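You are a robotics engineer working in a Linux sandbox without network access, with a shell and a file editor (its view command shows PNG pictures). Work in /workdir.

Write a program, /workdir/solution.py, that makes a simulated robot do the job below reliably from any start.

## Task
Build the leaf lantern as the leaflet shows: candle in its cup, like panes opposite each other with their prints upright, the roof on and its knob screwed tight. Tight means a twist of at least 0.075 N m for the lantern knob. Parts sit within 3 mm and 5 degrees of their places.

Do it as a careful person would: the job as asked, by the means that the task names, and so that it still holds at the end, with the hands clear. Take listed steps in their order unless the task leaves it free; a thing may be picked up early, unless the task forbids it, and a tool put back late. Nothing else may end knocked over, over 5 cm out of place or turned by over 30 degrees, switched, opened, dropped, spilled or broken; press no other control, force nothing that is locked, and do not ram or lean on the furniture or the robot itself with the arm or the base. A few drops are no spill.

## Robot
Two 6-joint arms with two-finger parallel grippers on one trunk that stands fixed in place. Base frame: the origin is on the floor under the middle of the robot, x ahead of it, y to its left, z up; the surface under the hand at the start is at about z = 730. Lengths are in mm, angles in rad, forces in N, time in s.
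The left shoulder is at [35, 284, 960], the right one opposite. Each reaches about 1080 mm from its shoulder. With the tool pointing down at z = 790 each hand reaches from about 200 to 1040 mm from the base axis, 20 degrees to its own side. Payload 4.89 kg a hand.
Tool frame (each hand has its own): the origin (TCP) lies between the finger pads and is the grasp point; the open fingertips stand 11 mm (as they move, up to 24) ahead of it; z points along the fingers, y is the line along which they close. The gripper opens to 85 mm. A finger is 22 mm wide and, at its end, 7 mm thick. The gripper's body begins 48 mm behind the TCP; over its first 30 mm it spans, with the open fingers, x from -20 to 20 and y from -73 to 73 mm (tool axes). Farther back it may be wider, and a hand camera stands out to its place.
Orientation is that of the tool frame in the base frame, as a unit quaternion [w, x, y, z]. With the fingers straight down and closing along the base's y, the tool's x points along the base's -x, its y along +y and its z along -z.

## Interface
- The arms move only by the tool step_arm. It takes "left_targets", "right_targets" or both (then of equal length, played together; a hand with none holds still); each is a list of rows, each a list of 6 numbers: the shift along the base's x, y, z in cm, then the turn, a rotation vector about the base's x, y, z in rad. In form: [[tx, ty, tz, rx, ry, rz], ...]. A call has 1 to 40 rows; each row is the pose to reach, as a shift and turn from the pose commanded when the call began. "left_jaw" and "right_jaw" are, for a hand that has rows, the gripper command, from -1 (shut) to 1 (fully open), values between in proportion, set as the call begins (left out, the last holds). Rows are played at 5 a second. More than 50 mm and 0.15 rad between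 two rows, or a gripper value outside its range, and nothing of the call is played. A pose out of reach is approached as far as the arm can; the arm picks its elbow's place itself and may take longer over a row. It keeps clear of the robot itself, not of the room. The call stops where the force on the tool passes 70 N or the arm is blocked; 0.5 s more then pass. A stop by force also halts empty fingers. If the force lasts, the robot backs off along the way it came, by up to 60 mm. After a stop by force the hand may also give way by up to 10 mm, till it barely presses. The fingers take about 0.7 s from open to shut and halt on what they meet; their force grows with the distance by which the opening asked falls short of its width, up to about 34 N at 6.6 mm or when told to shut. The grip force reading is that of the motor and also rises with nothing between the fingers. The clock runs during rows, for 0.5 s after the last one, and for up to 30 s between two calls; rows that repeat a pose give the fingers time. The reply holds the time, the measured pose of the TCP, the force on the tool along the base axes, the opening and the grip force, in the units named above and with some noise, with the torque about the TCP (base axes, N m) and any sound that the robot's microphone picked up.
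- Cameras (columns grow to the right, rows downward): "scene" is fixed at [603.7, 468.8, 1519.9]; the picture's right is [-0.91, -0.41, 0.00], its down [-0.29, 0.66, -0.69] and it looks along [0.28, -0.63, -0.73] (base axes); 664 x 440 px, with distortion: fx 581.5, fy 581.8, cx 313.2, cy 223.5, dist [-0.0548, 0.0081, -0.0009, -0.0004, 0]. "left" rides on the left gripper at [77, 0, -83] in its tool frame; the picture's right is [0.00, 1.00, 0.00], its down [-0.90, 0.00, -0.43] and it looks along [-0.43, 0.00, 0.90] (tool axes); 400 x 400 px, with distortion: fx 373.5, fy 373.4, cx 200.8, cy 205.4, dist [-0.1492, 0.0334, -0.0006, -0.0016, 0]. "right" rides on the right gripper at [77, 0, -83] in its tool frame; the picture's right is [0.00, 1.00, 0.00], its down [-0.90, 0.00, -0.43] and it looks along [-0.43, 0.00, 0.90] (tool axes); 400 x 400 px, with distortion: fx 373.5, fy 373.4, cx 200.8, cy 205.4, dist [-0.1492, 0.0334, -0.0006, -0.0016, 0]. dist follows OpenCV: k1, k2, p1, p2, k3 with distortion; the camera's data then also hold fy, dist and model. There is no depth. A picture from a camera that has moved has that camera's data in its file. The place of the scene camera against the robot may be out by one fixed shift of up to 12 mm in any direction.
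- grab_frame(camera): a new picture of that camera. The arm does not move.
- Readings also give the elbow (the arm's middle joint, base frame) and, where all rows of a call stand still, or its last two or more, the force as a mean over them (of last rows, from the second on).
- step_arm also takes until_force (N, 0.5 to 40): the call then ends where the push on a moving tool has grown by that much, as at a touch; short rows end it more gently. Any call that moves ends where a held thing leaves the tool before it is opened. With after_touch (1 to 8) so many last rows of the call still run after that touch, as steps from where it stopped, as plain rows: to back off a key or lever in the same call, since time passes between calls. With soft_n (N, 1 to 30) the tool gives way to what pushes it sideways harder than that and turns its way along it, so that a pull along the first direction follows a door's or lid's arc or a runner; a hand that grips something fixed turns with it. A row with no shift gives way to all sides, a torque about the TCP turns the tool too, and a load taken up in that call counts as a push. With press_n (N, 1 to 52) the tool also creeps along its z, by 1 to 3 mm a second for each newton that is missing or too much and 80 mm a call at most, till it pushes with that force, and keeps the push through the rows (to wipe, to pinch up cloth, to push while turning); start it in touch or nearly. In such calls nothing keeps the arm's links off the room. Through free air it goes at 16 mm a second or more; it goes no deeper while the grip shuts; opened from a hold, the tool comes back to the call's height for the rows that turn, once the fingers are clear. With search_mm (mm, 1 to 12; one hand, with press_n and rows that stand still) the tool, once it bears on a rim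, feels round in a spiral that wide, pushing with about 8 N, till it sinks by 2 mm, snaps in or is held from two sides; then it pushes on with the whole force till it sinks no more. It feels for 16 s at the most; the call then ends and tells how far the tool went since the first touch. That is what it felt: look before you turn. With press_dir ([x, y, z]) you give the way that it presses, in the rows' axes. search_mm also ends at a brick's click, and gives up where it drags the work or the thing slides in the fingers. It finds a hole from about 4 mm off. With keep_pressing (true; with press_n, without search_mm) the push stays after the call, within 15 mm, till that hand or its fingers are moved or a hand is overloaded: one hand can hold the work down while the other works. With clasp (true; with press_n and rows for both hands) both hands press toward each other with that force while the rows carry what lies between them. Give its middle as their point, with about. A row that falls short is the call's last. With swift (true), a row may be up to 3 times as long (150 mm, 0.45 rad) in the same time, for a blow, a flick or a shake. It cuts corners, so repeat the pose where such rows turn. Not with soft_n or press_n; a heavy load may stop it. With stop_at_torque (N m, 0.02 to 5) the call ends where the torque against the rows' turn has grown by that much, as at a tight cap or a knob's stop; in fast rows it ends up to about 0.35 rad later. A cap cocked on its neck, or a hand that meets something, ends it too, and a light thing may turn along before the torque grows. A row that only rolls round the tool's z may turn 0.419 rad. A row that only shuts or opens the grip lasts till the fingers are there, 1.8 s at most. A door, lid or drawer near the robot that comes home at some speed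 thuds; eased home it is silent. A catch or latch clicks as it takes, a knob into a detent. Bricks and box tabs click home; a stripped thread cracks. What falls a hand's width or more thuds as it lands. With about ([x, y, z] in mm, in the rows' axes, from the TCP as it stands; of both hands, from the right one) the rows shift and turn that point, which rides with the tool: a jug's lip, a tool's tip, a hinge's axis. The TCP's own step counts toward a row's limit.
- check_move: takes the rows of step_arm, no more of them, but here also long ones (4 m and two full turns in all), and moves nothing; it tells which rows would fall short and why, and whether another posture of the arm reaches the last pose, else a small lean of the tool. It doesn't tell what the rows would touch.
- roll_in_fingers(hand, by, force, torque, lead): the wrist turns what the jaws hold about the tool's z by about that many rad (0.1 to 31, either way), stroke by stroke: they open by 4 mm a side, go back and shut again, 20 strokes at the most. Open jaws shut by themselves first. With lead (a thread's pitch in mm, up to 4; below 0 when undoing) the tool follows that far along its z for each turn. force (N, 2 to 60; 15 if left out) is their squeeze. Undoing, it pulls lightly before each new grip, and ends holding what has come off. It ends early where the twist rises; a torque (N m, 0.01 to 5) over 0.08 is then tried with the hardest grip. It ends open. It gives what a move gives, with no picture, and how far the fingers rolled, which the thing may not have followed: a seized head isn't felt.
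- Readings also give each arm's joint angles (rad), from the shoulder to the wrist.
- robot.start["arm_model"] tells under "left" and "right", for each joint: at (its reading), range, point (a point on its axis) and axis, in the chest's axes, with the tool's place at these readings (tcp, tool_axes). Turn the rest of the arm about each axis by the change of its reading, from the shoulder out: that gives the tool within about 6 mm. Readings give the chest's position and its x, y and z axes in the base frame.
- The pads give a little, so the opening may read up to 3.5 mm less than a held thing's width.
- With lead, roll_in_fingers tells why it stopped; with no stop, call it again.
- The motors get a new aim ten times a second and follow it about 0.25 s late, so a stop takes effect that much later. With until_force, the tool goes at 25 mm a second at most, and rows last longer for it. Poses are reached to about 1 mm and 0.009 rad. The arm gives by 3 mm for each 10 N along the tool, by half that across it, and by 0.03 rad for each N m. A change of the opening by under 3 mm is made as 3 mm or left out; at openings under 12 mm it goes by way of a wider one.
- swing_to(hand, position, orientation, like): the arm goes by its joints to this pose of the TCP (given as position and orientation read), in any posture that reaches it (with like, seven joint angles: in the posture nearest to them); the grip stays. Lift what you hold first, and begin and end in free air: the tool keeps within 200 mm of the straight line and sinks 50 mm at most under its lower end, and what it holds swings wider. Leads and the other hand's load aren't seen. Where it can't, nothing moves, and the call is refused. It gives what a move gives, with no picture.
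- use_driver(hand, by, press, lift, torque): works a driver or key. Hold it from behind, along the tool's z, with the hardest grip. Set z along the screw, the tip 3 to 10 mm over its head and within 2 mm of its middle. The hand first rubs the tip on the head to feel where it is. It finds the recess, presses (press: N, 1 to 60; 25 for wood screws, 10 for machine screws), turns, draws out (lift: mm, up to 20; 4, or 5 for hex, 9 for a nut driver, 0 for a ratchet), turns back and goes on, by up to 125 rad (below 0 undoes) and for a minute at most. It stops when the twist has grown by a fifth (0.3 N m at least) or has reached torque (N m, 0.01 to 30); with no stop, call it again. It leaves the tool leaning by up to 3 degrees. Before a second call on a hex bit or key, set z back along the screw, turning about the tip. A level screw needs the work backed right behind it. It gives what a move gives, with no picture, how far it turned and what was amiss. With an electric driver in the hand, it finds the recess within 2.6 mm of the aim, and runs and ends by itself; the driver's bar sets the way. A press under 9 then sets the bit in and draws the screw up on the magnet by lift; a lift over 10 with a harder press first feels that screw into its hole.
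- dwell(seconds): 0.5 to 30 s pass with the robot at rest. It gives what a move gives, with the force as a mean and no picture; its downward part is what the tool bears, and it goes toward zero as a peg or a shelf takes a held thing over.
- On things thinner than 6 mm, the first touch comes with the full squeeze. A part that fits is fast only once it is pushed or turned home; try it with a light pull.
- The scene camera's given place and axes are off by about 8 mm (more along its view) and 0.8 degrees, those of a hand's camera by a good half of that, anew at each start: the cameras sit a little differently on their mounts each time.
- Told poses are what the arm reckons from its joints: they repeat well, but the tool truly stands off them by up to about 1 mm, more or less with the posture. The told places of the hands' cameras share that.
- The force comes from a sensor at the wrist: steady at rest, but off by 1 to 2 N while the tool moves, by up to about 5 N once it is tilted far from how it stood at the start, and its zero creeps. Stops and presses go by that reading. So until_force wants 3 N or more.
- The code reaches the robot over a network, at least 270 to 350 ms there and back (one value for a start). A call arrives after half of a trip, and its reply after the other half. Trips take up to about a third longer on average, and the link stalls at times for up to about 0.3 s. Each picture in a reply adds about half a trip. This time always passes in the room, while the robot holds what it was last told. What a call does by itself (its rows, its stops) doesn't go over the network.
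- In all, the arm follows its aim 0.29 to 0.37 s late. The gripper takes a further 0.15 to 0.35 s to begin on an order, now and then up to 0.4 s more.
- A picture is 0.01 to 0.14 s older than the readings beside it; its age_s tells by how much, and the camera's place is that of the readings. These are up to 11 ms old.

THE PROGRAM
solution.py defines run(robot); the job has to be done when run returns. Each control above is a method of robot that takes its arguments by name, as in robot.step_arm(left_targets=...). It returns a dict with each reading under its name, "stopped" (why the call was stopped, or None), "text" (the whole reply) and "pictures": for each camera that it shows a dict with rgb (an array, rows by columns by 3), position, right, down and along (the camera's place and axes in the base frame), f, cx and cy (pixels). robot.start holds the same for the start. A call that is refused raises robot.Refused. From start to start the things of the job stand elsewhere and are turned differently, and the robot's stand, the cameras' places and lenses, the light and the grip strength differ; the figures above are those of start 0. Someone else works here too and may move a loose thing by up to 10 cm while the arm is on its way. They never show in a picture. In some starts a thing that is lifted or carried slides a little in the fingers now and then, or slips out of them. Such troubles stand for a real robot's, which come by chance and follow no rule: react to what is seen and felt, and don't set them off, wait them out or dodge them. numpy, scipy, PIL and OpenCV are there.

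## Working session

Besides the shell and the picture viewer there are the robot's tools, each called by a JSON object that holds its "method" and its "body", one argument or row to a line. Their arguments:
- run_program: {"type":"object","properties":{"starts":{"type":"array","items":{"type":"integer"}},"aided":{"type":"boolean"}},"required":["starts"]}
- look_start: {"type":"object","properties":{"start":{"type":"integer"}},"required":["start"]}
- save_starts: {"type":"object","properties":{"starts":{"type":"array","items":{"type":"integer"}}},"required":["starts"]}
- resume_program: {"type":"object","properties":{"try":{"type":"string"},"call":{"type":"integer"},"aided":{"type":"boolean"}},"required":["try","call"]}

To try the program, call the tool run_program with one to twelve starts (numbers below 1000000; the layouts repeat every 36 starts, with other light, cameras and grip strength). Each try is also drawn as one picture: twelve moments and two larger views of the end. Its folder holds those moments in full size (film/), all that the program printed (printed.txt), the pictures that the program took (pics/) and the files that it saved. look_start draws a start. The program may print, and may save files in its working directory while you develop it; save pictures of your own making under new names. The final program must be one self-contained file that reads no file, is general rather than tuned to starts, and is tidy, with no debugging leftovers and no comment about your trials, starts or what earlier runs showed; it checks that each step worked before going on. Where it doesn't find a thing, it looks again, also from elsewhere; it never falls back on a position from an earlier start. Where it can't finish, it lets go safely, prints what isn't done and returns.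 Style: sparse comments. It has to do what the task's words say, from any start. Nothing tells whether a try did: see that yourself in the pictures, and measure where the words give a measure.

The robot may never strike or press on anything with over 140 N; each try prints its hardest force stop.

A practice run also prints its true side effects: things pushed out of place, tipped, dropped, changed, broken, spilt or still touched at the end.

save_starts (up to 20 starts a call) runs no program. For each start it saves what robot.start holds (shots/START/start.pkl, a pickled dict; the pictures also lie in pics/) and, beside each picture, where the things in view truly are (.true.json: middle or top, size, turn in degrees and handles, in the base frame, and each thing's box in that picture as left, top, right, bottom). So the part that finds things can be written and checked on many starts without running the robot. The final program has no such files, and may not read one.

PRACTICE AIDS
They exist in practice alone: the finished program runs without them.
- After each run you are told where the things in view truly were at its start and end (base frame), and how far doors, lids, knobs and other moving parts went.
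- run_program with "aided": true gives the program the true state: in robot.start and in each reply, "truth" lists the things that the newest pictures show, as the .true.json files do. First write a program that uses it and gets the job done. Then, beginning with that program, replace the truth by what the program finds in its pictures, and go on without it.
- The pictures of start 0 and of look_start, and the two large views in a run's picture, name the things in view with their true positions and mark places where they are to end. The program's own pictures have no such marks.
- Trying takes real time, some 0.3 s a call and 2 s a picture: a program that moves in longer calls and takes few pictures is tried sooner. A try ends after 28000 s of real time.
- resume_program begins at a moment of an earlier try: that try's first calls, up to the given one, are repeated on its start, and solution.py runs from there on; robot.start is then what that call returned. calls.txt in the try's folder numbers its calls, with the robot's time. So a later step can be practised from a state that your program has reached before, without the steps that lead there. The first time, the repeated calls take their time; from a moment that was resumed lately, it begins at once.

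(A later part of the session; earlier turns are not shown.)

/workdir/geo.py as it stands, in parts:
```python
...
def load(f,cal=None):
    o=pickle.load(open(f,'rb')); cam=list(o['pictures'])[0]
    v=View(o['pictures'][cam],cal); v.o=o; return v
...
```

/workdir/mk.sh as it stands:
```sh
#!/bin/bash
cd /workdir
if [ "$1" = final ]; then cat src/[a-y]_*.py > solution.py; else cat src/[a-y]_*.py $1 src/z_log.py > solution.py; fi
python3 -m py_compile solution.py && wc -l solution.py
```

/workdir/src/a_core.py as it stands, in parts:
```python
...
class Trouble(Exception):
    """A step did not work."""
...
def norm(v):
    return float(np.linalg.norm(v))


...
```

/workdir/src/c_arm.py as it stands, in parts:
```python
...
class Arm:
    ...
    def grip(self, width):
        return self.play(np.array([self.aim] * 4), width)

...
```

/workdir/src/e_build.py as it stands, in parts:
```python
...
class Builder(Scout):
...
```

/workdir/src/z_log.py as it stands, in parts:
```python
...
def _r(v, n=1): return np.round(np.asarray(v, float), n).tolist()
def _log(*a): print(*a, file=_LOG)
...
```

```bash
cd /workdir && cat src/e_build.py
```

```text
# ---------------------------------------------------------------- building

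# Heights of the fingertips and of the grip's middle over the foot, width there, openings for taking and letting go.
Grip = collections.namedtuple("Grip", "tip middle width take release")
GRIPS = {"cup": Grip(3.5, 12, 47, 62, 58), "candle": Grip(20, 33, 40, 56, 52), "post": Grip(74, 92, 18, 34, 30),
         "pane": Grip(52, 70, 3, 22, 14), "roof": Grip(36.5, 45, 30, 50, 44), "knob": Grip(5, 17, 24.3, 42, 38)}
# Height of the seat over the base's foot, and the depth to which the part sinks in on its way there.
Seat = collections.namedtuple("Seat", "height depth")
SEATS = {"cup": Seat(26, 6), "candle": Seat(33, 13), "post": Seat(8, 18), "pane": Seat(26, 92), "roof": Seat(110, 8),
         "knob": Seat(168, 4)}
# upright is the hand's tilt at which the held part stands upright; final tells whether place is at its seat.
Plan = collections.namedtuple("Plan", "arm grasp hold upright place final")
SQUARE = ("post", "pane", "roof")
SOCKET = 48.0
THREAD = 6.0
CARRY = 30.0


def grasp_pose(part, yaw, tilt):
    """The pose at which the fingers reach as far over the part as its seat and the ground allow."""
    grip, pose = GRIPS[part.kind], vec(0, 0, 0, yaw, tilt)
    (wide, _, along), up = tool_axes(pose).T, part.axes[:, 2] if part.lean > 6 else UP
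    middle = part.pos + grip.middle * up
    limits = (grip.middle - grip.tip, up), (middle[2] - part.world(part.corners)[:, 2].min() - 2, UP)
    beyond = min((depth - 11 * abs(wide @ way)) / max(-along @ way, 0.1) for depth, way in limits)
    pose[:3] = middle - along * (fingertip(grip.width) - beyond)
    return pose


def way_in(kind, pose, foot):
    """The legs from just over the rim down to the seated pose. A pane goes in corner first, so that the posts guide it."""
    depth = SEATS[kind].depth
    if kind == "pane":
        along = rot_z(pose[3])[:, 0]
        steps = (5, 2.2, 7), (-3.5, 2.2, 7), (-6.5, -1.5, 7), (-15, -0.8, 7), (-22, 0, 0)
        way = [tipped(pose, foot - 42.2 * along, tilt) + np.r_[shift * along + (depth + rise) * UP, 0, 0]
               for rise, shift, tilt in steps]
    else:
        way = [raised(pose, depth + 5), raised(pose, max(depth - 7, 0))]
    return [(way[0], 5), (way[1:], 1.3), (raised(pose, min(way[-1][2] - pose[2], 6)), 5), (raised(pose, -6), 1.3)]


class Builder(Scout):
    def __init__(self, robot):
        super().__init__(robot)
        self.tight = False

    def seat(self, part):
        """The part as it stands in the finished lantern."""
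        x, y, turned = part.spot
        return Part(part.kind, self.base.world((x, y, SEATS[part.kind].height)), rot_z(self.base.yaw + turned))

    def in_place(self, part, sunk=0.0):
        seat = self.seat(part)
        askew = abs(wrap(part.yaw - seat.yaw, SYMMETRY[part.kind])) if part.kind in SQUARE else 0
        return norm(part.middle - seat.middle + sunk * UP) < 4 and max(part.lean, askew) < 4.5

    # ------------------------------------------------------------ planning a grasp

    def grasps(self, part, arms, terrain):
        """The ways to take the part, best first; a fallen post may be taken by either end."""
        kind, options = part.kind, []
        arms = [arm for arm in arms if arm.side * (part.pos - self.base.pos)[1] > -130]
        ends = [part] + [part.flipped()] * (kind == "post" and part.lean > 45)
        spins = np.arange(0, 360, SYMMETRY[kind] or 15) + 15 * (kind == "knob")
        for arm, end, spin, tilt in itertools.product(arms, ends, spins, range(-44 * (part.lean > 6), 37, 4)):
            closing = end.axes @ rot_z(spin)[:, 1]
            if abs(closing[2]) > 0.5:
                continue
            pose = grasp_pose(end, wrap(heading(closing) - 90), tilt)
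            hold, slack, body = hold_at(pose, end), arm.slack(raised(pose, 50)), arm.body(pose, GRIPS[kind].take)
            room = slack > 8 and end.distance(body).min() > 0 and terrain.room(body)
            if room >= 3:
                upright = pose_for(hold, end.pos, 0)[4]
                strain = abs(upright) / 4 + abs(pose[3] - arm.links(pose)[1]) / 30 + 20 * abs(closing[2])
                merit = min(room, 9) + min(slack, 40) / 10 - strain + (not self.parked(arm))
                options.append((merit, Plan(arm, pose, hold, upright, None, False)))
        return [plan for _, plan in sorted(options, key=lambda option: -option[0])]

    def carriable(self, part, plan, high):
        path = high.route(plan.arm, plan.grasp, plan.place, GRIPS[part.kind].width, bulk(part, plan.hold))
        return min(map(plan.arm.slack, path)) > 6

    def direct(self, part, grasps, terrain, high):
        """A plan that takes the part straight to its seat, if there is one."""
        kind, seat = part.kind, self.seat(part)
        for plan in [plan for plan in grasps if abs(plan.upright) < 67][:60]:
            arm, places = plan.arm, []
            for choice in np.arange(-360, 361, SYMMETRY[kind] if kind in SQUARE else 15):
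                pose = pose_for(plan.hold, seat.pos, seat.yaw + choice)
                room = arm.slack(raised(pose, SEATS[kind].depth + 30)) > 8 and terrain.room(arm.body(pose, GRIPS[kind].release))
                strain = abs(pose[3] - arm.links(pose)[1]) / 60 + abs(pose[3] - plan.grasp[3]) / 45
                places += [(strain - min(room, 8), plan._replace(place=pose, final=True))] * (room >= 1)
            for _, option in sorted(places, key=lambda item: item[0])[:3]:
                if self.carriable(part, option, high):
                    return option
        return None

    def relay(self, part, grasps, terrain, high):
        """A plan that first lays the part on a free spot of the board, from where it can be taken to its seat."""
        spots = self.base.pos + lattice((-30, 20, 70), (-330, -260, -125, 125, 260, 330), [0])
        for plan in sorted(grasps, key=lambda plan: abs(plan.grasp[4]) * (part.lean < 120))[:6]:
            arm, tilt = plan.arm, plan.upright - 90 * np.sign(plan.upright) * (part.lean > 45)
            for spot, yaw in itertools.product(sorted(spots, key=lambda s: norm(s - part.pos)), (0, 90, -90, 140, -140)):
                pose = np.r_[spot, yaw, tilt]
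                pose[2] += self.level - part.at(*held_at(pose, plan.hold)).world(part.corners)[:, 2].min()
                laid, option = part.at(*held_at(pose, plan.hold)), plan._replace(place=pose)
                outline = laid.world(laid.corners)
                if (terrain.lack(outline, 25) < 0.5 and terrain.under(outline, 0).min() > self.level - 1
                        and terrain.room(arm.body(pose, GRIPS[part.kind].take)) >= 3 and self.carriable(part, option, high)
                        and self.direct(laid, self.grasps(laid, self.arms, terrain), terrain, high)):
                    return option
        return None

    def plan(self, part, arms):
        """Chooses the hand, its grasp and the pose for setting the part down."""
        terrain, high = self.terrain(part), self.terrain(part, CARRY)
        grasps = self.grasps(part, arms, terrain)
        plan = self.direct(part, grasps, terrain, high) or (part.kind != "pane" and self.relay(part, grasps, terrain, high))
        if not plan:
            raise Trouble(f"no hand can get at the {part.kind} as it lies")
        part.pos, part.axes = held_at(plan.grasp, plan.hold)
        return plan

    # ------------------------------------------------------------ taking and placing

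    def pick(self, part):
        """Grips the part; gives the plan for it, or None if the hand missed."""
        kind, grip = part.kind, GRIPS[part.kind]
        arm, grasp, *_ = self.plan(part, self.arms)
        lean, views = 1.5 * (kind in ("post", "pane")), []
        if kind == "pane":
            aside = grasp[3] + 45 * np.sign(arm.links(grasp)[1] - grasp[3])
            views.append(self.view_from(arm, arm.viewpoint(part.world((0, 0, 70)), 190, aside, grasp[4]), grip.take))
            if not self.refine(part, views, 8, lean):
                return None
            grasp = self.plan(part, [arm]).grasp
        if not self.refine(part, views + [self.view_from(arm, raised(grasp, 50), grip.take)], 2 if views else 12, lean):
            return None
        plan = self.plan(part, [arm])
        if norm(plan.grasp[3:] - grasp[3:]) > 20 or norm(plan.grasp[:2] - arm.pos[:2]) > 20:
            self.go(arm, raised(plan.grasp, 50))
        stop = arm.travel([(np.r_[plan.grasp[:2], arm.pos[2], plan.grasp[3:]], 15), (plan.grasp, 5)], until_force=8)
        if not stop and self.refine(part, views + [arm.look()], 2, lean):
            grasp = grasp_pose(part, *plan.grasp[3:])
            if norm(grasp[:3] - arm.pos) > 1.2:
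                arm.follow([(grasp, 3)])
            arm.grip(0)
            if max(grip.width - 3.5, 1) < arm.width < grip.width + 2.5:
                self.centre_in_hand(arm, part)
                return plan
            arm.grip(grip.take)
        arm.follow([(raised(arm.aim, 40), 10)])
        return None

    def centre_in_hand(self, arm, part):
        """The pads square the part up and centre it; a picture then tells just how it sits."""
        arm.take(part)
        at, axes = arm.hold
        grasp = at + axes[:, 2] * GRIPS[part.kind].middle
        up = axes[:, 2] * [1, 0, 1] / norm(axes[::2, 2])
        side = np.cross(up, (0, 1, 0))
        spin = heading((axes[:, 0] @ side, axes[1, 0] * np.cross(up, side)[1]))
        square = {"cup": spin, "candle": spin, "knob": 30 * np.floor(spin / 30) + 15}.get(part.kind, 90 * round(spin / 90))
        arm.hold = grasp * [1, 0, 1] - up * GRIPS[part.kind].middle, np.c_[side, np.cross(up, side), up] @ rot_z(square)
        if self.fit_held(arm, [arm.look()], vec(1.5, 1, 0, 0, 0, 0), vec(0.7, 0.4, 0, 0, 0.2, 0.2)) > 0.5:
            arm.take(part)
        arm.read(arm.reply)

    def fit_held(self, arm, views, spans, sigma):
        part = arm.load
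        return fit(part, views, self.scene, spans, sigma, rot_z(arm.pose[3]), part.world((0, 0, GRIPS[part.kind].middle)))

    def check_hold(self, arm, views):
        """Notes how far the part has slid down in the fingers, and whether it has plainly swung aside too."""
        part, was = arm.load, copy.copy(arm.load)
        part.pos = part.pos - 12 * UP
        share = self.fit_held(arm, views, vec(0, 0, 20, 0, 0, 0), vec(0.3, 0.3, 30, 0.1, 0.3, 0.1))
        slid = Part(part.kind, np.r_[was.pos[:2], part.pos[2]], was.axes)
        swung = self.fit_held(arm, views, vec(6, 0, 4, 0, 12, 0), vec(4, 0.3, 4, 0.1, 8, 0.1))
        if swung < max(share + 0.08, 0.6):
            part.pos, part.axes = slid.pos, slid.axes
        if max(share, swung) > 0.55 and np.linalg.norm(part.world(part.corners) - was.world(part.corners), axis=1).max() > 1.5:
            arm.take(part)
        arm.read(arm.reply)
        return share, norm(part.pos - was.pos), swung

    def carry(self, arm, goal):
        """Lifts the held part clear and brings it to the goal; tells whether it is still in the hand."""
        part = arm.load
        path = self.terrain(part, CARRY).route(arm, arm.pose, goal, arm.width, bulk(part, arm.hold))
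        clear = np.r_[path[0, :2], min(arm.pos[2] + 24, path[0, 2]), path[0, 3:]]
        stop = arm.follow([(clear, 8), (path[0], 20), (path, 25), (goal, 12)])
        held = arm.width > max(GRIPS[part.kind].width - 4.5, 1.0)
        return held and not (stop and norm(arm.pos - goal[:3]) > 10)

    def seated(self, arm, foot, near):
        """The pose, with a yaw near this one, at which the held part stands in its seat."""
        kind, yaw = arm.load.kind, self.seat(arm.load).yaw
        period = SYMMETRY[kind] if kind in SQUARE else 1
        return pose_for(arm.hold, foot, yaw + period * round((near - pose_for(arm.hold, foot, yaw)[3]) / period))

    def insert(self, arm, yaw):
        """Takes the held part to its seat and lowers it, trying a little to each side where it bears on a rim."""
        part = arm.load
        depth, step = SEATS[part.kind].depth, 1.0 if part.kind == "knob" else 2.0
        offsets = [(0, 0)] * 2 + [(step, angle) for angle in (0, 180, 90, 270)] + [(1.5 * step, angle) for angle in range(45, 360, 45)]
        for radius, angle in offsets:
            for _ in range(3):
                foot = self.seat(part).pos + radius * rot_z(yaw + angle)[:, 0]
                if not self.carry(arm, raised(self.seated(arm, foot, yaw), depth + 30)):
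                    return False
                own, (side, steady) = arm.look(), self.watch(arm)
                if steady or not self.follow(self.base, [own, side]):
                    break
            self.check_hold(arm, [own, side])
            pose = self.seated(arm, foot, yaw)
            arm.follow(way_in(part.kind, pose, foot), until_force=3.5)
            if arm.width < 1:
                return False
            if arm.pos[2] - pose[2] < min(depth / 2, 12):
                return True
        return False

    def let_go(self, arm):
        """Opens, draws the hand up, and gives a picture from either end of that way."""
        part, arm.load = arm.load, None
        arm.grip(GRIPS[part.kind].release)
        view = arm.look()
        arm.follow([(raised(arm.aim, 55), 10)])
        return [view, arm.look()]

    def set_down(self, arm, pose):
        """Lowers whatever the hand still holds at this pose till it bears, and lets go; tells whether it held anything."""
        if arm.width > 1:
            lack = self.terrain(arm.load, CARRY).lack(arm.body(pose, arm.width, bulk(arm.load, arm.hold)), 10)
            self.carry(arm, raised(pose, lack + 12))
        held = arm.width > 1
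        if held:
            arm.follow([(np.r_[arm.aim[:2], self.level, arm.aim[3:]], 3)], until_force=4)
            self.let_go(arm)
        arm.load = None
        return held

    def verify(self, arm, part, views, sunk=0.0):
        """Measures a part that has been set down; tells whether it stands in its place."""
        seat, swing = self.seat(part), 15 * (part.kind == "knob")
        part.pos, part.axes = seat.pos - sunk * UP, rot_z(part.yaw) if swing else seat.axes
        share = fit(part, views + [self.watch(arm)[0]], self.scene, vec(3, 3, 7, 0, 0, swing), vec(2, 2, 3, 2, 2, 2 + swing))
        return share > 0.55 and self.in_place(part, sunk)

    def assemble(self, part):
        """Takes the part to its seat, and goes after it again if it is missed, lost or left askew."""
        for _ in range(8):
            home, plan = copy.copy(part), self.pick(part)
            if plan and not plan.final:
                if self.set_down(plan.arm, plan.place):
                    continue
            elif plan and not self.insert(plan.arm, plan.place[3]):
                self.set_down(plan.arm, plan.grasp)
            elif plan and self.verify(plan.arm, part, self.let_go(plan.arm)):
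                break
            self.find_again(part, [home, self.seat(part)])
            if self.in_place(part):
                break
        else:
            raise Trouble(f"the {part.kind} could not be placed")
        part.pos, part.axes = self.seat(part).pos, self.seat(part).axes
        self.placed.append(part)

    def tighten(self, knob):
        """Screws the knob down; tells whether it came tight at the end of its thread."""
        arm, rolled, grip = min(self.arms, key=lambda arm: norm(arm.pos - knob.pos)), 0.0, GRIPS["knob"]
        grasp = np.r_[knob.pos + UP * (10 + fingertip(grip.width)), 0, 0]
        self.go(arm, raised(grasp, 50), grip.take)
        for _ in range(7):
            pose = raised(grasp, -min(rolled / (2 * np.pi), THREAD))
            if arm.travel([(np.r_[pose[:2], arm.pos[2], pose[3:]], 15), (pose, 5)], jaw=grip.take, until_force=8):
                break
            arm.travel([(pose, 5)])
            arm.read(self.robot.roll_in_fingers(hand=arm.name, by=10.0, lead=1.0, torque=0.12))
            arm.rebase()
            rolled += arm.reply.get("fingers rolled", 10.0)
            if "rose to the torque" in arm.reply["text"]:
                arm.load = knob
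                return self.verify(arm, knob, self.let_go(arm), THREAD) or rolled > 2 * np.pi * (THREAD - 1)
        arm.follow([(raised(arm.aim, 50), 10)])
        return False

    def build(self):
        self.find_base()
        self.calibrate()
        views = self.find_kit()
        posts = sorted(self.parts("post"), key=lambda post: post.pos[0])
        panes = sorted(self.parts("pane"), key=lambda pane: self.redness(pane, views))
        (cup,), (candle,), (roof,), (knob,) = map(self.parts, ("cup", "candle", "roof", "knob"))
        corners = [(x * (SOCKET + 0.2), y * (SOCKET + 0.2), 0) for x in (1, -1) for y in (1, -1)]
        sides = [(SOCKET, 0, 90), (-SOCKET, 0, 90), (0, -SOCKET, 0), (0, SOCKET, 0)]
        centre = [(0, 0, 0)] * 2
        for part, spot in zip([cup, candle, *posts, *panes, roof, knob], centre + corners + sides + centre):
            part.spot = spot
            self.assemble(part)
        for _ in range(2):
            self.tight = self.tighten(knob)
            if self.tight:
                return
            self.placed.remove(knob)
            self.find_again(knob, [self.seat(knob)])
            self.assemble(knob)
        raise Trouble("the knob did not come tight")

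    def withdraw(self):
        """Lets go of anything still held, and takes both hands clear."""
        self.watching = False
        for arm in self.arms:
            with contextlib.suppress(Trouble, self.robot.Refused):
                if arm.load:
                    self.set_down(arm, arm.pose)
                self.move(arm, self.parking(arm))

    def undone(self):
        counts = {kind: count - sum(part.kind == kind for part in self.placed) for kind, count in list(KIT.items())[1:]}
        return [f"{count} {kind}(s) not placed" for kind, count in counts.items() if count] + ["knob not tight"] * (not self.tight)


def run(robot):
    builder = Builder(robot)
    try:
        builder.build()
    except (Trouble, robot.Refused) as trouble:
        print(f"Stopped: {trouble}. Not done: {', '.join(builder.undone())}.")
    builder.withdraw()
```

```bash
cd /workdir && cat src/z_log.py src/dev_drop.py st.py lg.sh ov.py ex.py; cat /tmp/p1.py; cat /tmp/p3.py
```

```text
# ---- development logging
import pickle as _pickle, traceback as _tb, re as _re
_LOG = open('log.txt', 'w', buffering=1); _N = [0]; _VIEWS = []
def _r(v, n=1): return np.round(np.asarray(v, float), n).tolist()
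def _log(*a): print(*a, file=_LOG)
class _Robot:
    def __init__(s, r): s._r = r; s.start = r.start; s.Refused = r.Refused
    def __getattr__(s, name):
        def call(**k):
            o = getattr(s._r, name)(**k); _N[0] += 1
            if name == 'grab_frame':
                _log(f'  #{_N[0]} pic', k['camera'])
                s.truth = o.get('truth'); return o
            h = 'left' if 'left_targets' in k or k.get('hand') == 'left' else 'right'
            extra = {a: (round(b, 2) if isinstance(b, float) else b) for a, b in k.items() if 'targets' not in a}
            odd = [l for l in o['text'].splitlines() if 'joints allow' not in l and not _re.match(r'\s*(t|left_|right_|chest)\w*[ :]', l) and l.strip()]
            _log(f"  #{_N[0]} t{o['t']:.0f} {h[0]} n{len(k.get(h + '_targets', []))}", extra or '', _r(o[h + '_position']), 'F', _r(o.get(h + '_mean force', o[h + '_contact_force'])), 'T', _r(o[h + '_torque'], 3), 'w', o[h + '_grip_width'], ' | '.join(odd)[:400])
            return o
        return call
_fit = fit
def fit(part, views, scene, spans, sigma, *a, **k):
    p, ax = part.pos.copy(), part.axes.copy()
    q = _fit(part, views, scene, spans, sigma, *a, **k)
    _log('    fit', part.kind, 'v', [v.n for v in views], 'share %.2f' % q, 'pos', _r(part.pos, 2), 'moved', _r(part.pos - p, 2), 'rot', _r(np.degrees(Rotation.from_matrix(part.axes @ ax.T).as_rotvec()), 2), 'yaw %.1f' % part.yaw, 'lean', _r(np.degrees(part.axes[:2, 2])))
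    _FITS.append(dict(views=[v.n for v in views], kind=part.kind, before=(p, ax), after=(part.pos.copy(), part.axes.copy()), share=q, spans=spans, sigma=sigma, a=a, k=k, scene=[(s.kind, s.pos.copy(), s.axes.copy()) for s in scene if s is not part and s.kind in SHAPES]))
    return q
_FITS = []
_look = Arm.look
def _look2(s):
    v = _look(s); v.n = _N[0]; b = v.blinds[0]
    T = getattr(s.robot, 'truth', None)
    if s.load and T:
        h = max(q.corners[:, 2].max() for q in s.load.solids); c = s.load.world((0, 0, h / 2))
        t = min([t for t in T if s.load.kind in t['name']] or T, key=lambda t: norm(t['centre'] - c))
        _log('    TRUE', t['name'], 'off', _r((t['centre'] - c) @ rot_z(s.pose[3])), 'tilt', t['tilt'], 'mine %.1f' % np.degrees(np.arccos(min(s.load.axes[2, 2], 1))), 'yaw %.1f' % wrap(t['yaw'] - s.load.yaw, 90))
    _VIEWS.append(dict(view=None, n=v.n, hand=s.name, width=s.width, tool=(b.pos, b.axes), truth=getattr(s.robot, 'truth', None), load=s.load and s.load.kind, jpg=cv2.imencode('.png', v.rgb.astype(np.uint8))[1], told=v.told.copy(), told_axes=v.told_axes, focal=v.focal, middle=v.middle, dist=v.dist, mount=v.mount.copy(), blinds=v.blinds))
    return v
Arm.look = _look2
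_play = Arm.play
def _play2(s, poses, *a, **k):
    o = _play(s, poses, *a, **k)
    if not o: _log('    err', _r(s.pose - s.aim, 2))
    return o
Arm.play = _play2
def _show(x):
    if isinstance(x, Part): return f'{x.kind}@{_r(x.pos)}' + (f'lean{x.lean:.0f}' if x.lean > 3 else '')
    if isinstance(x, Arm): return x.name
    if isinstance(x, (bool, np.bool_)): return bool(x)
    if isinstance(x, (np.ndarray, float)): return _r(x, 2)
    if isinstance(x, (tuple, list)): return [_show(y) for y in x]
    return x if isinstance(x, (str, int, type(None))) else '.'
def _trace(name):
    f = getattr(Builder, name)
    def g(s, *a, **k):
        _log('>', name, _show(a))
        o = f(s, *a, **k)
        _log('<', name, _show(o))
        return o
    setattr(Builder, name, g)
for _n in 'find_base calibrate find_kit find_again plan pick check_hold carry insert assemble tighten verify identify set_down follow watch'.split():
    if hasattr(Builder, _n): _trace(_n)
_run = run
def run(robot):
    try: _run(_Robot(robot))
    except Exception:
        _log(_tb.format_exc()); print(_tb.format_exc()[-400:])
    finally:
        import resource; _log('MEM', resource.getrusage(0).ru_maxrss // 1000, 'cpu', round(resource.getrusage(0).ru_utime))
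        _pickle.dump(dict(fits=_FITS, views={d['n']: dict(d, blinds=[(b.pos, b.axes, [q.corners for q in b.solids]) for b in d['blinds']]) for d in _VIEWS}), open('data.pkl', 'wb'))

# ---- dev: deliberate drops to practise the recovery
_rng = np.random.default_rng()
_DROPS = {'cup': 1, 'candle': 1, 'post': 2, 'pane': 0, 'roof': 1, 'knob': 1}
_carry, _play0, _assemble = Builder.carry, Arm.play, Builder.assemble
def _carry2(s, arm, goal):
    k = arm.load.kind
    if _DROPS[k] and norm(goal[:2] - arm.pos[:2]) > 40 and arm.load not in _dropped:
        _DROPS[k] -= 1; _dropped.append(arm.load); arm.drop = _rng.uniform(0.2, 0.7 if k == 'knob' else 1.0)
    return _carry(s, arm, goal)
_dropped = []
def _play1(s, poses, jaw=None, **o):
    f = getattr(s, 'drop', None)
    if not f: return _play0(s, poses, jaw, **o)
    s.drop = None
    _play0(s, poses[:max(int(f * len(poses)), 2)])
    _log('DROP', s.load.kind, round(f, 2), _r(s.load.pos))
    s.grip(s.width + 12); s.grip(0)
    return 'dropped'
def _assemble2(s, part):
    try: _assemble(s, part)
    except Trouble as e:
        _log('TROUBLE', e); print('TROUBLE', e); s.watching = True
        if part.kind in ('roof', 'knob') or len([p for p in s.spots if p not in s.placed and p.kind == 'post']) and part is list(s.spots)[5]: raise
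    if part is list(s.spots)[5] and any(p not in s.placed for p in list(s.spots)[2:6]): raise Trouble('posts missing')
Builder.carry, Arm.play, Builder.assemble = _carry2, _play1, _assemble2
#!/usr/bin/env python3
# one line per event worth noting, for each run
import sys,re,glob
for r in sorted(sum([glob.glob(f'/workdir/runs/{a}*') for a in sys.argv[1:]],[])):
    L=open(r+'/log.txt').read().splitlines(); out=[]; kind=''; n=0; lastcall=''; holds=0
    for i,l in enumerate(L):
        if l.startswith('  #') and ' pic ' not in l: lastcall=l
        if l.startswith('> assemble'): n+=1; kind=f"{n}:"+re.search(r"'(\w+)@",l).group(1)
        if l.startswith('> insert'): holds=0
        if l.startswith('> check_hold'):
            holds+=1
        if l.startswith('< insert') and holds>1: out.append(f'{kind} tries{holds}')
        if 'left the tool' in l: out.append(f'{kind} SLIP '+re.sub(r' F .*?(stopped in row \d+).*',r' \1',l.strip())[:90])
        if l.startswith('< check_hold'):
            sh,sl,sw=eval(l[13:])
            if sl>1.5 or sh<0.7: out.append(f"{kind} hold {sh} {sl} {sw}")
        if 'TRUE' in l:
            o=eval(re.search(r'off (\[.*?\])',l).group(1)); t=float(re.search(r'tilt (\S+)',l).group(1)); m=float(re.search(r'mine (\S+)',l).group(1))
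            if max(map(abs,o[:2]))>2.6 or abs(o[2])>3.2 or abs(t-m)>1.4: out.append(f'{kind} {L[i-1].split()[0]} '+l.strip()[5:])
        if l.startswith('< verify') and 'False' in l: out.append(f'{kind} VERIFY '+L[i-1].strip()[:150])
        if l.startswith('DROP') or l.startswith('TROUBLE') or l.startswith('< examine'): out.append(f'{kind} {lastcall.split()[0]} '+l[:90])
        if 'Traceback' in l: out.append('CRASH '+L[-2])
    pr=[l for l in open(r+'/printed.txt').read().splitlines() if l.strip()]
    print(r.split('/')[-1], f'steps {n}', lastcall.split()[:2], pr[-2:] or '')
    for o in out[:30]: print('    ',o)
#!/bin/bash
# lg.sh run n [head]
awk -v k=$2 '/> assemble/{n++} n==k' /workdir/runs/$1/log.txt | grep -v " plan \|> check_hold" | sed -E 's/(left|right) joints allow[^]]*\]//; s/stopped in row ([0-9]+) \([a-z ]+\): /STOP\1 /; s/the force on the tool changed/force/' | cut -c1-${4:-190} | head -${3:-200}
exec(open('/workdir/dev.py').read())
def loadrun(r): return pickle.load(open(f'/workdir/runs/{r}/data.pkl','rb'))
def getview(D,n):
    d=D['views'][n]; v=View.__new__(View); v.rgb=(d['rgb'] if 'rgb' in d else cv2.imdecode(d['jpg'],-1)).astype(np.float32)
    for k in ('told','told_axes','focal','middle','dist','mount'): setattr(v,k,d[k])
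    v.size=vec(400,400); v.blinds=[Part('hand',*d['tool'],finger_solids(d['width']))]; v.blinds=[Part('hand',p,a,[Solid(c,keep=nothing) for c in cs]) for p,a,cs in d['blinds']] if 'blinds' in d else v.blinds; v.n=n; v.truth=d['truth']; return v
def fitsof(D,n): return [f for f in D['fits'] if n in f['views'][-1:]]
def scene_of(f): return [Part(k,p,a) for k,p,a in f['scene']]
if __name__=='__main__':
    D=loadrun(sys.argv[1]); ims=[]
    for a in sys.argv[3:]:
        n=int(a); v=getview(D,n); F=fitsof(D,n); sc=float(sys.argv[2])
        im=draw(v,[Part(f['kind'],*f['after']) for f in F[-1:]],scene_of(F[-1]) if F else [],sc,None,True)
        cv2.putText(im,a,(5,20),0,.7,(255,255,0),2); ims.append(im)
    show(ims,'/workdir/v/a.png',min(len(ims),int(1900/400/sc)))
exec(open('/workdir/ov.py').read().split("if __name__")[0])
# ex.py run:lastcall ... -> the four close views of each examine
def lastviews(D,n,k=4): return [getview(D,m) for m in sorted(m for m in D['views'] if m<=n)[-k:]]
if __name__=='__main__':
    ims=[]
    for a in sys.argv[1:]:
        r,n=a.split(':'); D=loadrun(r)
        for v in lastviews(D,int(n)):
            im=v.rgb.astype(np.uint8)[20:320,50:350].copy(); cv2.putText(im,f'{r[4:]} {v.n}',(3,14),0,.45,(255,255,0),1); ims.append(im)
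    show(ims,'/workdir/v/a.png',4)
exec(open('/workdir/dev.py').read())
class Rb: start=pickle.load(open('/workdir/shots/3/start.pkl','rb'))
def setup(bx,by):
    b=Builder(Rb); K=kit(vec(bx,by,741)); b.scene=list(K.values()); b.base=K['base']; b.watching=True
    slab=Solid(lattice((bx-90,bx+230),(by-410,by+410),(-11,0)),keep=nothing)
    b.fixtures=[Part('board',741*UP,solids=[slab])]+[Part("leaflet", (bx+230 + 20 * step + 100, 0, TABLE),solids=[box(100, 800, 0, 43 * step, keep=nothing)]) for step in range(1, 8)]
    names=['cup','candle']+[f'post{i}' for i in range(4)]+[f'pane{i}' for i in (0,3,1,2)]+['roof','knob']
    corners = [(x * (SOCKET + 0.2), y * (SOCKET + 0.2), 0) for x in (1, -1) for y in (1, -1)]
    sides = [(SOCKET, 0, 90), (-SOCKET, 0, 90), (0, -SOCKET, 0), (0, SOCKET, 0)]
    for n,sp in zip(names,[(0,0,0)]*2+corners+sides+[(0,0,0)]*2): K[n].spot=sp
    return b,K,names
if __name__=='__main__':
  for bx,by in ((742,25),(792,75),(792,-75)):
    b,K,names=setup(bx,by); print(bx,by)
    for n in names:
        t=time.time(); p=K[n]
        try:
            a,g,_,_,pl,fin=b.plan(p,b.arms); pl=pl[3]; T=b.terrain(p)
            print(' ',n,a.name,g.round(),round(pl),'slack',round(a.slack(g)),'room',T.room(a.body(g,GRIPS[p.kind].take)),round(time.time()-t,2))
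        except Trouble as e: print(n,e)
        s=b.seat(p); p.pos,p.axes=s.pos,s.axes
exec(open('/tmp/p1.py').read().split("if __name__")[0])
rng=np.random.default_rng(1)
for name,lean,N in (('candle',90,14),('post1',90,14),('knob',105,8),('cup',180,3),('knob',180,3),('cup',90,3)):
    out=[]
    while len(out)<N:
        bx,by=rng.choice([742,792]),rng.choice([-75,25,75]); b,K,names=setup(bx,by)
        for n in names[:names.index(name)]: s=b.seat(K[n]); K[n].pos,K[n].axes=s.pos,s.axes
        p=K[name]; p.axes=rot_z(rng.uniform(0,360))@rot_y(lean); p.pos=vec(bx+rng.uniform(-60,210),by+rng.uniform(-220,130),0)
        T=b.terrain(p); pts=p.world(np.concatenate([p.corners,lattice([0],[0],np.arange(0,p.corners[:,2].max(),5))])); p.pos[2]+=T.lack(pts,0)
        if p.world(p.corners)[:,2].min()>760 or T.under(p.middle,0)<p.world(p.corners)[:,2].min()-1: continue
        t=time.time(); m=(p.middle-b.base.pos).round(); h=round(heading(p.axes[:,2]))
        try: pl=b.plan(p,b.arms); r=f"{pl.arm.name[0]} {'direct' if pl.final else 'relay '} g{pl.grasp[3:].round()} p{pl.place[3:].round()}"+('' if pl.final else str((pl.place[:2]-b.base.pos[:2]).round()))
        except Trouble: r='NONE grasps %d'%len(b.grasps(p,b.arms,T))
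        out.append(1); print(name,bx,by,m,h,r,round(time.time()-t,1),flush=True)
```

```bash
cd /workdir && cat dev.py | head -60; cat > src/dev_drop.py <<'EOF'

# ---- dev: deliberate drops to practise the recovery
_rng = np.random.default_rng()
_DROPS = {'cup': 1, 'candle': 1, 'post': 2, 'pane': 0, 'roof': 0, 'knob': 1}
_carry, _play0, _assemble = Builder.carry, Arm.play, Builder.assemble
def _carry2(s, arm, goal):
    k = arm.load.kind
    if _DROPS[k] and norm(goal[:2] - arm.pos[:2]) > 40 and arm.load not in _dropped:
        _DROPS[k] -= 1; _dropped.append(arm.load); arm.drop = _rng.uniform(0.2, 0.7 if k == 'knob' else 1.0)
    return _carry(s, arm, goal)
_dropped = []
def _play1(s, poses, jaw=None, **o):
    f = getattr(s, 'drop', None)
    if not f: return _play0(s, poses, jaw, **o)
    s.drop = None
    _play0(s, poses[:max(int(f * len(poses)), 2)])
    _log('DROP', s.load.kind, round(f, 2), _r(s.load.pos))
    s.grip(s.width + 12); s.grip(0)
    return 'dropped'
_count = [0]
def _assemble2(s, part):
    _count[0] += 1
    try: _assemble(s, part)
    except Trouble as e:
        _log('TROUBLE', e); print('TROUBLE', e); s.watching = True
        if part.kind in ('roof', 'knob'): raise
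    if _count[0] == 6 and sum(p.kind == 'post' for p in s.placed) < 4: raise Trouble('posts missing')
Builder.carry, Arm.play, Builder.assemble = _carry2, _play1, _assemble2
EOF
sed -i "s/< examine/< identify/" st.py; ./mk.sh; python3 /tmp/p1.py
```

```text
import pickle,sys,glob,time
for f in sorted(glob.glob('/workdir/src/[a-y]_*.py')): exec(compile(open(f).read(),f,'exec'))
from geo import show
np.set_printoptions(precision=2,suppress=True,linewidth=200)
S=[1,2,3,4,8,9,11,13,16,21,27,33]
def data(s): return pickle.load(open(f'/workdir/runs/012_start{s}/data.pkl','rb'))
MA=rot_y(-25.5)@rot_z(90)
def mk(p,mount):
    v=View(p['pic'],mount,np.zeros(3))
    ax=v.told_axes@MA.T; v.tool=Part('hand',v.told-ax@vec(77,0,-83),ax,finger_solids(p['width'])); v.blinds=[v.tool]
    return v
def draw(v,parts,scene=(),sc=2,crop=None,found=False):
    im=cv2.resize(v.rgb.astype(np.uint8),None,fx=sc,fy=sc,interpolation=cv2.INTER_CUBIC)
    allp=[]
    for p in parts:
        pts,f,n,w=v.trace(p,scene,2.5); px=v.project(p.world(pts)); allp.append(px)
        for a,b,ww in zip(px,f,w):
            c=(255,0,0) if ww>0.3 else (0,0,255)
            cv2.circle(im,tuple((((a+.5)*sc-.5)*16).round().astype(int)),int(16*.7),c,-1,cv2.LINE_AA,4)
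            if found and ww>0.05: cv2.circle(im,tuple((((b+.5)*sc-.5)*16).round().astype(int)),int(16*.6),(0,255,0),-1,cv2.LINE_AA,4)
    if crop:
        a=np.concatenate(allp); c=(((a.min(0)+a.max(0))/2 if len(a) else v.middle)*sc).astype(int)
        im=cv2.copyMakeBorder(im,crop,crop,crop,crop,0)[c[1]:c[1]+2*crop,c[0]:c[0]+2*crop]
    return im
def kit(B):
    K={'base':Part('base',B),'cup':Part('cup',B+[135,78,0]),'candle':Part('candle',B+[135,0,0]),'knob':Part('knob',B+[135,-68,0]),'roof':Part('roof',B+[110,-315,0])}
    for i,(x,y) in enumerate(itertools.product((10,70),(-135,-195))): K['post%d'%i]=Part('post',B+[x,y,0])
    for i,x in enumerate((-4,48,104,160)): K['pane%d'%i]=Part('pane',B+[x,185,0],rot_z(90))
    for k in list(K):
        if K[k].kind in ('post','pane'): K['r'+k]=Part(K[k].kind+' rack',K[k].pos,K[k].axes)
    return K
1384 solution.py
742 25
  cup left [877. 103. 766. -60.   0.] -60 slack 49 room 12 0.3
  candle left [876.  25. 784. -15.   8.] -15 slack 52 room 12 0.3
  post0 right [ 752. -110.  839.    0.    0.] 0 slack 159 room 12 0.12
  post1 right [ 752. -170.  839.    0.    0.] 0 slack 182 room 12 0.12
  post2 right [ 812. -110.  839.    0.    0.] 0 slack 104 room 12 0.12
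  post3 right [ 812. -170.  839.    0.    0.] 0 slack 125 room 12 0.14
  pane0 left [738. 210. 817. -90.   0.] -90 slack 212 room 12 0.11
  pane3 left [902. 210. 817. -90.   0.] -90 slack 53 room 12 0.11
  pane1 left [790. 210. 817. -90.   0.] 0 slack 162 room 12 0.14
  pane2 left [846. 210. 817. -90.   0.] 0 slack 108 room 12 0.11
  roof right [ 852. -290.  801.    0.    0.] 0 slack 121 room 12 0.12
  knob right [877. -43. 770. 135.   0.] 135 slack 26 room 12 0.2
792 75
  cup left [927. 154. 766. -60.   4.] -60 slack 32 room 12 0.26
  candle left [925.  76. 785. -15.  12.] -15 slack 43 room 12 0.26
  post0 right [800. -60. 841.   0.  16.] 0 slack 156 room 12 0.13
  post1 right [ 802. -120.  839.    0.    0.] 0 slack 117 room 12 0.12
  post2 right [862. -60. 840.   0.   4.] 0 slack 55 room 12 0.11
  post3 right [ 862. -120.  839.    0.    0.] 0 slack 62 room 12 0.11
  pane0 left [788. 260. 817. -90.   0.] -90 slack 176 room 12 0.11
  pane3 left [952. 260. 818. -90.   4.] -90 slack 18 room 12 0.11
  pane1 left [840. 260. 817. -90.   0.] 0 slack 125 room 12 0.13
  pane2 left [896. 260. 817. -90.   0.] 0 slack 70 room 12 0.11
  roof right [ 902. -240.  801.    0.    0.] 0 slack 62 room 12 0.12
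  knob right [925.  -1. 772.  75.  32.] 75 slack 41 room 8 0.2
792 -75
  cup right [923.  -1. 768.  45.  20.] 45 slack 41 room 12 0.25
  candle right [925. -76. 785.  15.  12.] 15 slack 43 room 12 0.26
  post0 right [ 802. -210.  839.    0.    0.] 0 slack 147 room 12 0.12
  post1 right [ 802. -270.  839.    0.    0.] 0 slack 161 room 12 0.12
  post2 right [ 862. -210.  839.    0.    0.] 0 slack 89 room 12 0.12
  post3 right [ 862. -270.  839.    0.    0.] 0 slack 102 room 12 0.14
  pane0 left [788. 113. 819. -90.  20.] -90 slack 162 room 12 0.11
  pane3 left [952. 115. 819. -90.  32.] -90 slack 15 room 12 0.1
  pane1 left [840. 111. 818. -90.   8.] 0 slack 94 room 12 0.14
  pane2 left [896. 110. 817. -90.   0.] 0 slack 29 room 12 0.11
  roof right [ 902. -390.  801.    0.    0.] 0 slack 81 room 12 0.12
  knob right [ 925. -143.  771.   15.    8.] 15 slack 51 room 5 0.23
```

{"method": "run_program", "body": {
  "starts": [23,12,2,19,25,26],
  "aided": true
}}

```text
start 23: the program ran to its end; ended at 736 s after 255 calls; force stops 0; side effects: none; picture: runs/023_start23/film.png
truly, at the start (base frame, mm): lantern cup middle [877.0, 103.0, 751.0], turned -90.0 degrees; battery candle middle [877.0, 25.0, 772.0], turned -90.0 degrees; grooved post middle [752.0, -110.0, 796.0], turned -90.0 degrees; grooved post middle [752.0, -170.0, 796.0], turned -90.0 degrees; grooved post middle [812.0, -110.0, 796.0], turned -90.0 degrees; grooved post middle [812.0, -170.0, 796.0], turned -90.0 degrees; fern pane middle [738.0, 210.0, 785.0], turned -90.0 degrees; fern pane middle [902.0, 210.0, 785.0], turned -90.0 degrees; berry pane middle [790.0, 210.0, 785.0], turned -90.0 degrees; berry pane middle [846.0, 210.0, 785.0], turned -90.0 degrees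; lantern roof middle [852.0, -290.0, 772.0], turned -90.0 degrees; lantern knob middle [877.0, -43.0, 755.0], turned -90.0 degrees
truly, at the end (base frame, mm): grooved post middle [790.0, 73.0, 804.0], turned -90.0 degrees; grooved post middle [694.0, 73.0, 804.0], turned -89.0 degrees; grooved post middle [694.0, -23.0, 804.0], turned -90.0 degrees; fern pane middle [694.0, 25.0, 811.0], turned -90.0 degrees; berry pane middle [742.0, 73.0, 811.0], turned 0.0 degrees; lantern roof middle [742.0, 25.0, 882.0], turned -90.0 degrees; lantern knob middle [742.0, 25.0, 917.0], turned -88.0 degrees

start 12: the program ran to its end; ended at 728 s after 256 calls; force stops 0; side effects: none; picture: runs/023_start12/film.png
truly, at the start (base frame, mm): lantern cup middle [877.0, 103.0, 751.0], turned -90.0 degrees; battery candle middle [877.0, 25.0, 772.0], turned -90.0 degrees; grooved post middle [752.0, -110.0, 796.0], turned -90.0 degrees; grooved post middle [752.0, -170.0, 796.0], turned -90.0 degrees; grooved post middle [812.0, -110.0, 796.0], turned -90.0 degrees; grooved post middle [812.0, -170.0, 796.0], turned -90.0 degrees; fern pane middle [738.0, 210.0, 785.0], turned -90.0 degrees; fern pane middle [902.0, 210.0, 785.0], turned -90.0 degrees; berry pane middle [790.0, 210.0, 785.0], turned -90.0 degrees; berry pane middle [846.0, 210.0, 785.0], turned -90.0 degrees; lantern roof middle [852.0, -290.0, 772.0], turned -90.0 degrees; lantern knob middle [877.0, -43.0, 755.0], turned -90.0 degrees; slate lantern base middle [742.0, 25.0, 757.0], turned -90.0 degrees
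truly, at the end (base frame, mm): grooved post middle [790.0, 73.0, 804.0], turned -89.0 degrees; grooved post middle [694.0, 73.0, 804.0], turned -90.0 degrees; grooved post middle [694.0, -23.0, 804.0], turned -90.0 degrees; fern pane middle [694.0, 24.0, 811.0], turned -89.0 degrees; berry pane middle [742.0, 73.0, 811.0], turned 0.0 degrees; lantern roof middle [742.0, 25.0, 882.0], turned -90.0 degrees; lantern knob middle [742.0, 25.0, 917.0], turned -90.0 degrees

start 2: the program ran to its end; ended at 772 s after 283 calls; force stops 0; side effects: none; picture: runs/023_start2/film.png
truly, at the start (base frame, mm): lantern cup middle [877.0, 153.0, 751.0], turned -90.0 degrees; battery candle middle [877.0, 75.0, 772.0], turned -90.0 degrees; grooved post middle [752.0, -60.0, 796.0], turned -90.0 degrees; grooved post middle [752.0, -120.0, 796.0], turned -90.0 degrees; grooved post middle [812.0, -60.0, 796.0], turned -90.0 degrees; grooved post middle [812.0, -120.0, 796.0], turned -90.0 degrees; fern pane middle [738.0, 260.0, 785.0], turned -90.0 degrees; fern pane middle [902.0, 260.0, 785.0], turned -90.0 degrees; berry pane middle [790.0, 260.0, 785.0], turned -90.0 degrees; berry pane middle [846.0, 260.0, 785.0], turned -90.0 degrees; lantern roof middle [852.0, -240.0, 772.0], turned -90.0 degrees; lantern knob middle [877.0, 7.0, 755.0], turned -90.0 degrees; slate lantern base middle [742.0, 75.0, 757.0], turned -90.0 degrees; lantern board middle [812.0, 75.0, 744.0], turned -90.0 degrees
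truly, at the end (base frame, mm): grooved post middle [790.0, 27.0, 804.0], turned -90.0 degrees; grooved post middle [790.0, 123.0, 804.0], turned -90.0 degrees; grooved post middle [694.0, 27.0, 804.0], turned -90.0 degrees; grooved post middle [694.0, 123.0, 804.0], turned -89.0 degrees; fern pane middle [694.0, 76.0, 811.0], turned -91.0 degrees; berry pane middle [742.0, 27.0, 811.0], turned 0.0 degrees; berry pane middle [742.0, 123.0, 811.0], turned 0.0 degrees; lantern roof middle [742.0, 75.0, 882.0], turned -89.0 degrees; lantern knob middle [742.0, 75.0, 917.0], turned -104.0 degrees

start 19: the program ran to its end; ended at 918 s after 340 calls; force stops 0; side effects: none; picture: runs/023_start19/film.png
truly, at the start (base frame, mm): lantern cup middle [877.0, 103.0, 751.0], turned -90.0 degrees; battery candle middle [877.0, 25.0, 772.0], turned -90.0 degrees; grooved post middle [752.0, -110.0, 796.0], turned -90.0 degrees; grooved post middle [752.0, -170.0, 796.0], turned -90.0 degrees; grooved post middle [812.0, -110.0, 796.0], turned -90.0 degrees; grooved post middle [812.0, -170.0, 796.0], turned -90.0 degrees; fern pane middle [738.0, 210.0, 785.0], turned -90.0 degrees; fern pane middle [902.0, 210.0, 785.0], turned -90.0 degrees; berry pane middle [790.0, 210.0, 785.0], turned -90.0 degrees; berry pane middle [846.0, 210.0, 785.0], turned -90.0 degrees; lantern roof middle [852.0, -290.0, 772.0], turned -90.0 degrees; lantern knob middle [877.0, -43.0, 755.0], turned -90.0 degrees; slate lantern base middle [742.0, 25.0, 757.0], turned -90.0 degrees
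truly, at the end (base frame, mm): grooved post middle [790.0, -23.0, 804.0], turned -90.0 degrees; grooved post middle [790.0, 73.0, 804.0], turned -90.0 degrees; grooved post middle [694.0, -23.0, 804.0], turned -90.0 degrees; grooved post middle [694.0, 73.0, 804.0], turned -90.0 degrees; fern pane middle [694.0, 25.0, 811.0], turned -90.0 degrees; berry pane middle [742.0, -23.0, 811.0], turned 0.0 degrees; berry pane middle [742.0, 74.0, 811.0], turned 0.0 degrees; lantern roof middle [742.0, 25.0, 882.0], turned -90.0 degrees; lantern knob middle [742.0, 25.0, 917.0], turned -90.0 degrees; bud posy middle [752.0, 708.0, 806.0], turned -90.0 degrees

start 25: the program ran to its end; ended at 818 s after 283 calls; force stops 0; side effects: none; picture: runs/023_start25/film.png
truly, at the start (base frame, mm): lantern cup middle [877.0, 103.0, 751.0], turned -90.0 degrees; battery candle middle [877.0, 25.0, 772.0], turned -90.0 degrees; grooved post middle [752.0, -110.0, 796.0], turned -90.0 degrees; grooved post middle [752.0, -170.0, 796.0], turned -90.0 degrees; grooved post middle [812.0, -110.0, 796.0], turned -90.0 degrees; grooved post middle [812.0, -170.0, 796.0], turned -90.0 degrees; fern pane middle [738.0, 210.0, 785.0], turned -90.0 degrees; fern pane middle [902.0, 210.0, 785.0], turned -90.0 degrees; berry pane middle [790.0, 210.0, 785.0], turned -90.0 degrees; berry pane middle [846.0, 210.0, 785.0], turned -90.0 degrees; lantern roof middle [852.0, -290.0, 772.0], turned -90.0 degrees; lantern knob middle [877.0, -43.0, 755.0], turned -90.0 degrees; slate lantern base middle [742.0, 25.0, 757.0], turned -90.0 degrees; lantern board middle [812.0, 25.0, 744.0], turned -90.0 degrees
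truly, at the end (base frame, mm): grooved post middle [790.0, 73.0, 804.0], turned -90.0 degrees; grooved post middle [694.0, -23.0, 804.0], turned -90.0 degrees; grooved post middle [694.0, 73.0, 804.0], turned -89.0 degrees; fern pane middle [694.0, 25.0, 811.0], turned -90.0 degrees; berry pane middle [742.0, 73.0, 811.0], turned 0.0 degrees; lantern roof middle [742.0, 25.0, 882.0], turned -90.0 degrees; lantern knob middle [742.0, 25.0, 917.0], turned -90.0 degrees

start 26: the program ran to its end; ended at 750 s after 259 calls; force stops 0; side effects: none; picture: runs/023_start26/film.png
truly, at the start (base frame, mm): lantern cup middle [877.0, 103.0, 751.0], turned -90.0 degrees; battery candle middle [877.0, 25.0, 772.0], turned -90.0 degrees; grooved post middle [752.0, -110.0, 796.0], turned -90.0 degrees; grooved post middle [752.0, -170.0, 796.0], turned -90.0 degrees; grooved post middle [812.0, -110.0, 796.0], turned -90.0 degrees; grooved post middle [812.0, -170.0, 796.0], turned -90.0 degrees; fern pane middle [738.0, 210.0, 785.0], turned -90.0 degrees; fern pane middle [902.0, 210.0, 785.0], turned -90.0 degrees; berry pane middle [790.0, 210.0, 785.0], turned -90.0 degrees; berry pane middle [846.0, 210.0, 785.0], turned -90.0 degrees; lantern roof middle [852.0, -290.0, 772.0], turned -90.0 degrees; lantern knob middle [877.0, -43.0, 755.0], turned -90.0 degrees; slate lantern base middle [742.0, 25.0, 757.0], turned -90.0 degrees
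truly, at the end (base frame, mm): grooved post middle [790.0, 73.0, 804.0], turned -90.0 degrees; grooved post middle [694.0, -23.0, 804.0], turned -89.0 degrees; grooved post middle [694.0, 73.0, 804.0], turned -90.0 degrees; fern pane middle [694.0, 25.0, 811.0], turned -90.0 degrees; berry pane middle [743.0, 73.0, 811.0], turned 0.0 degrees; lantern roof middle [742.0, 25.0, 882.0], turned -90.0 degrees; lantern knob middle [742.0, 25.0, 917.0], turned -87.0 degrees
```

```bash
cd /workdir && ./st.py 023; grep -c "rose to the torque" runs/023*/log.txt
```

```text
023_start12 steps 12 ['#256', 't728'] 
     12:knob hold 0.77 2.68 0.87
023_start19 steps 12 ['#340', 't918'] 
     9:pane VERIFY fit pane v [183, 185, 186] share 0.96 pos [742.14, -25.37, 774.13] moved [-0.81, -1.49, 7.0] rot [0.31, -0.09, -0.49] yaw -0.5 lean [-0.1, -0.3]
     9:pane #203 < identify None
     9:pane #212 < identify pane@[745.6, -25.3, 774.8]
     10:pane VERIFY fit pane v [248, 250, 251] share 0.98 pos [742.15, 70.63, 773.17] moved [-0.84, -1.49, 6.03] rot [-0.16, 0.67, -0.52] yaw -0.5 lean [0.7, 0.2]
     10:pane #268 < identify pane@[746.0, 70.8, 774.7]
023_start2 steps 12 ['#283', 't772'] 
     8:pane #161 fern pane off [0.0, 0.0, -21.3] tilt 0 mine 0.1 yaw 0.1
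     8:pane hold 0.85 21.15 0.84
     9:pane hold 0.83 2.23 0.83
     12:knob #245 < identify knob@[892.9, -56.2, 740.6]
023_start23 steps 12 ['#255', 't736'] 
     7:pane #141 fern pane off [-0.5, 0.0, -6.5] tilt 1 mine 0.4 yaw 0.1
     7:pane hold 0.94 5.99 0.92
023_start25 steps 12 ['#283', 't818'] 
     2:candle tries2
     11:roof #231 < identify roof@[852.8, -290.9, 741.0]
023_start26 steps 12 ['#259', 't750'] 
     9:pane #177 berry pane off [0.3, 2.0, -5.4] tilt 0 mine 0.2 yaw 0.3
     9:pane hold 0.92 5.85 0.89
     9:pane tries2
     11:roof #217 lantern roof off [-0.3, 0.5, -6.7] tilt 0 mine 0.2 yaw -0.1
     11:roof hold 0.84 6.01 0.85
runs/023_start12/log.txt:1
runs/023_start19/log.txt:1
runs/023_start2/log.txt:1
runs/023_start23/log.txt:1
runs/023_start25/log.txt:1
runs/023_start26/log.txt:1
```

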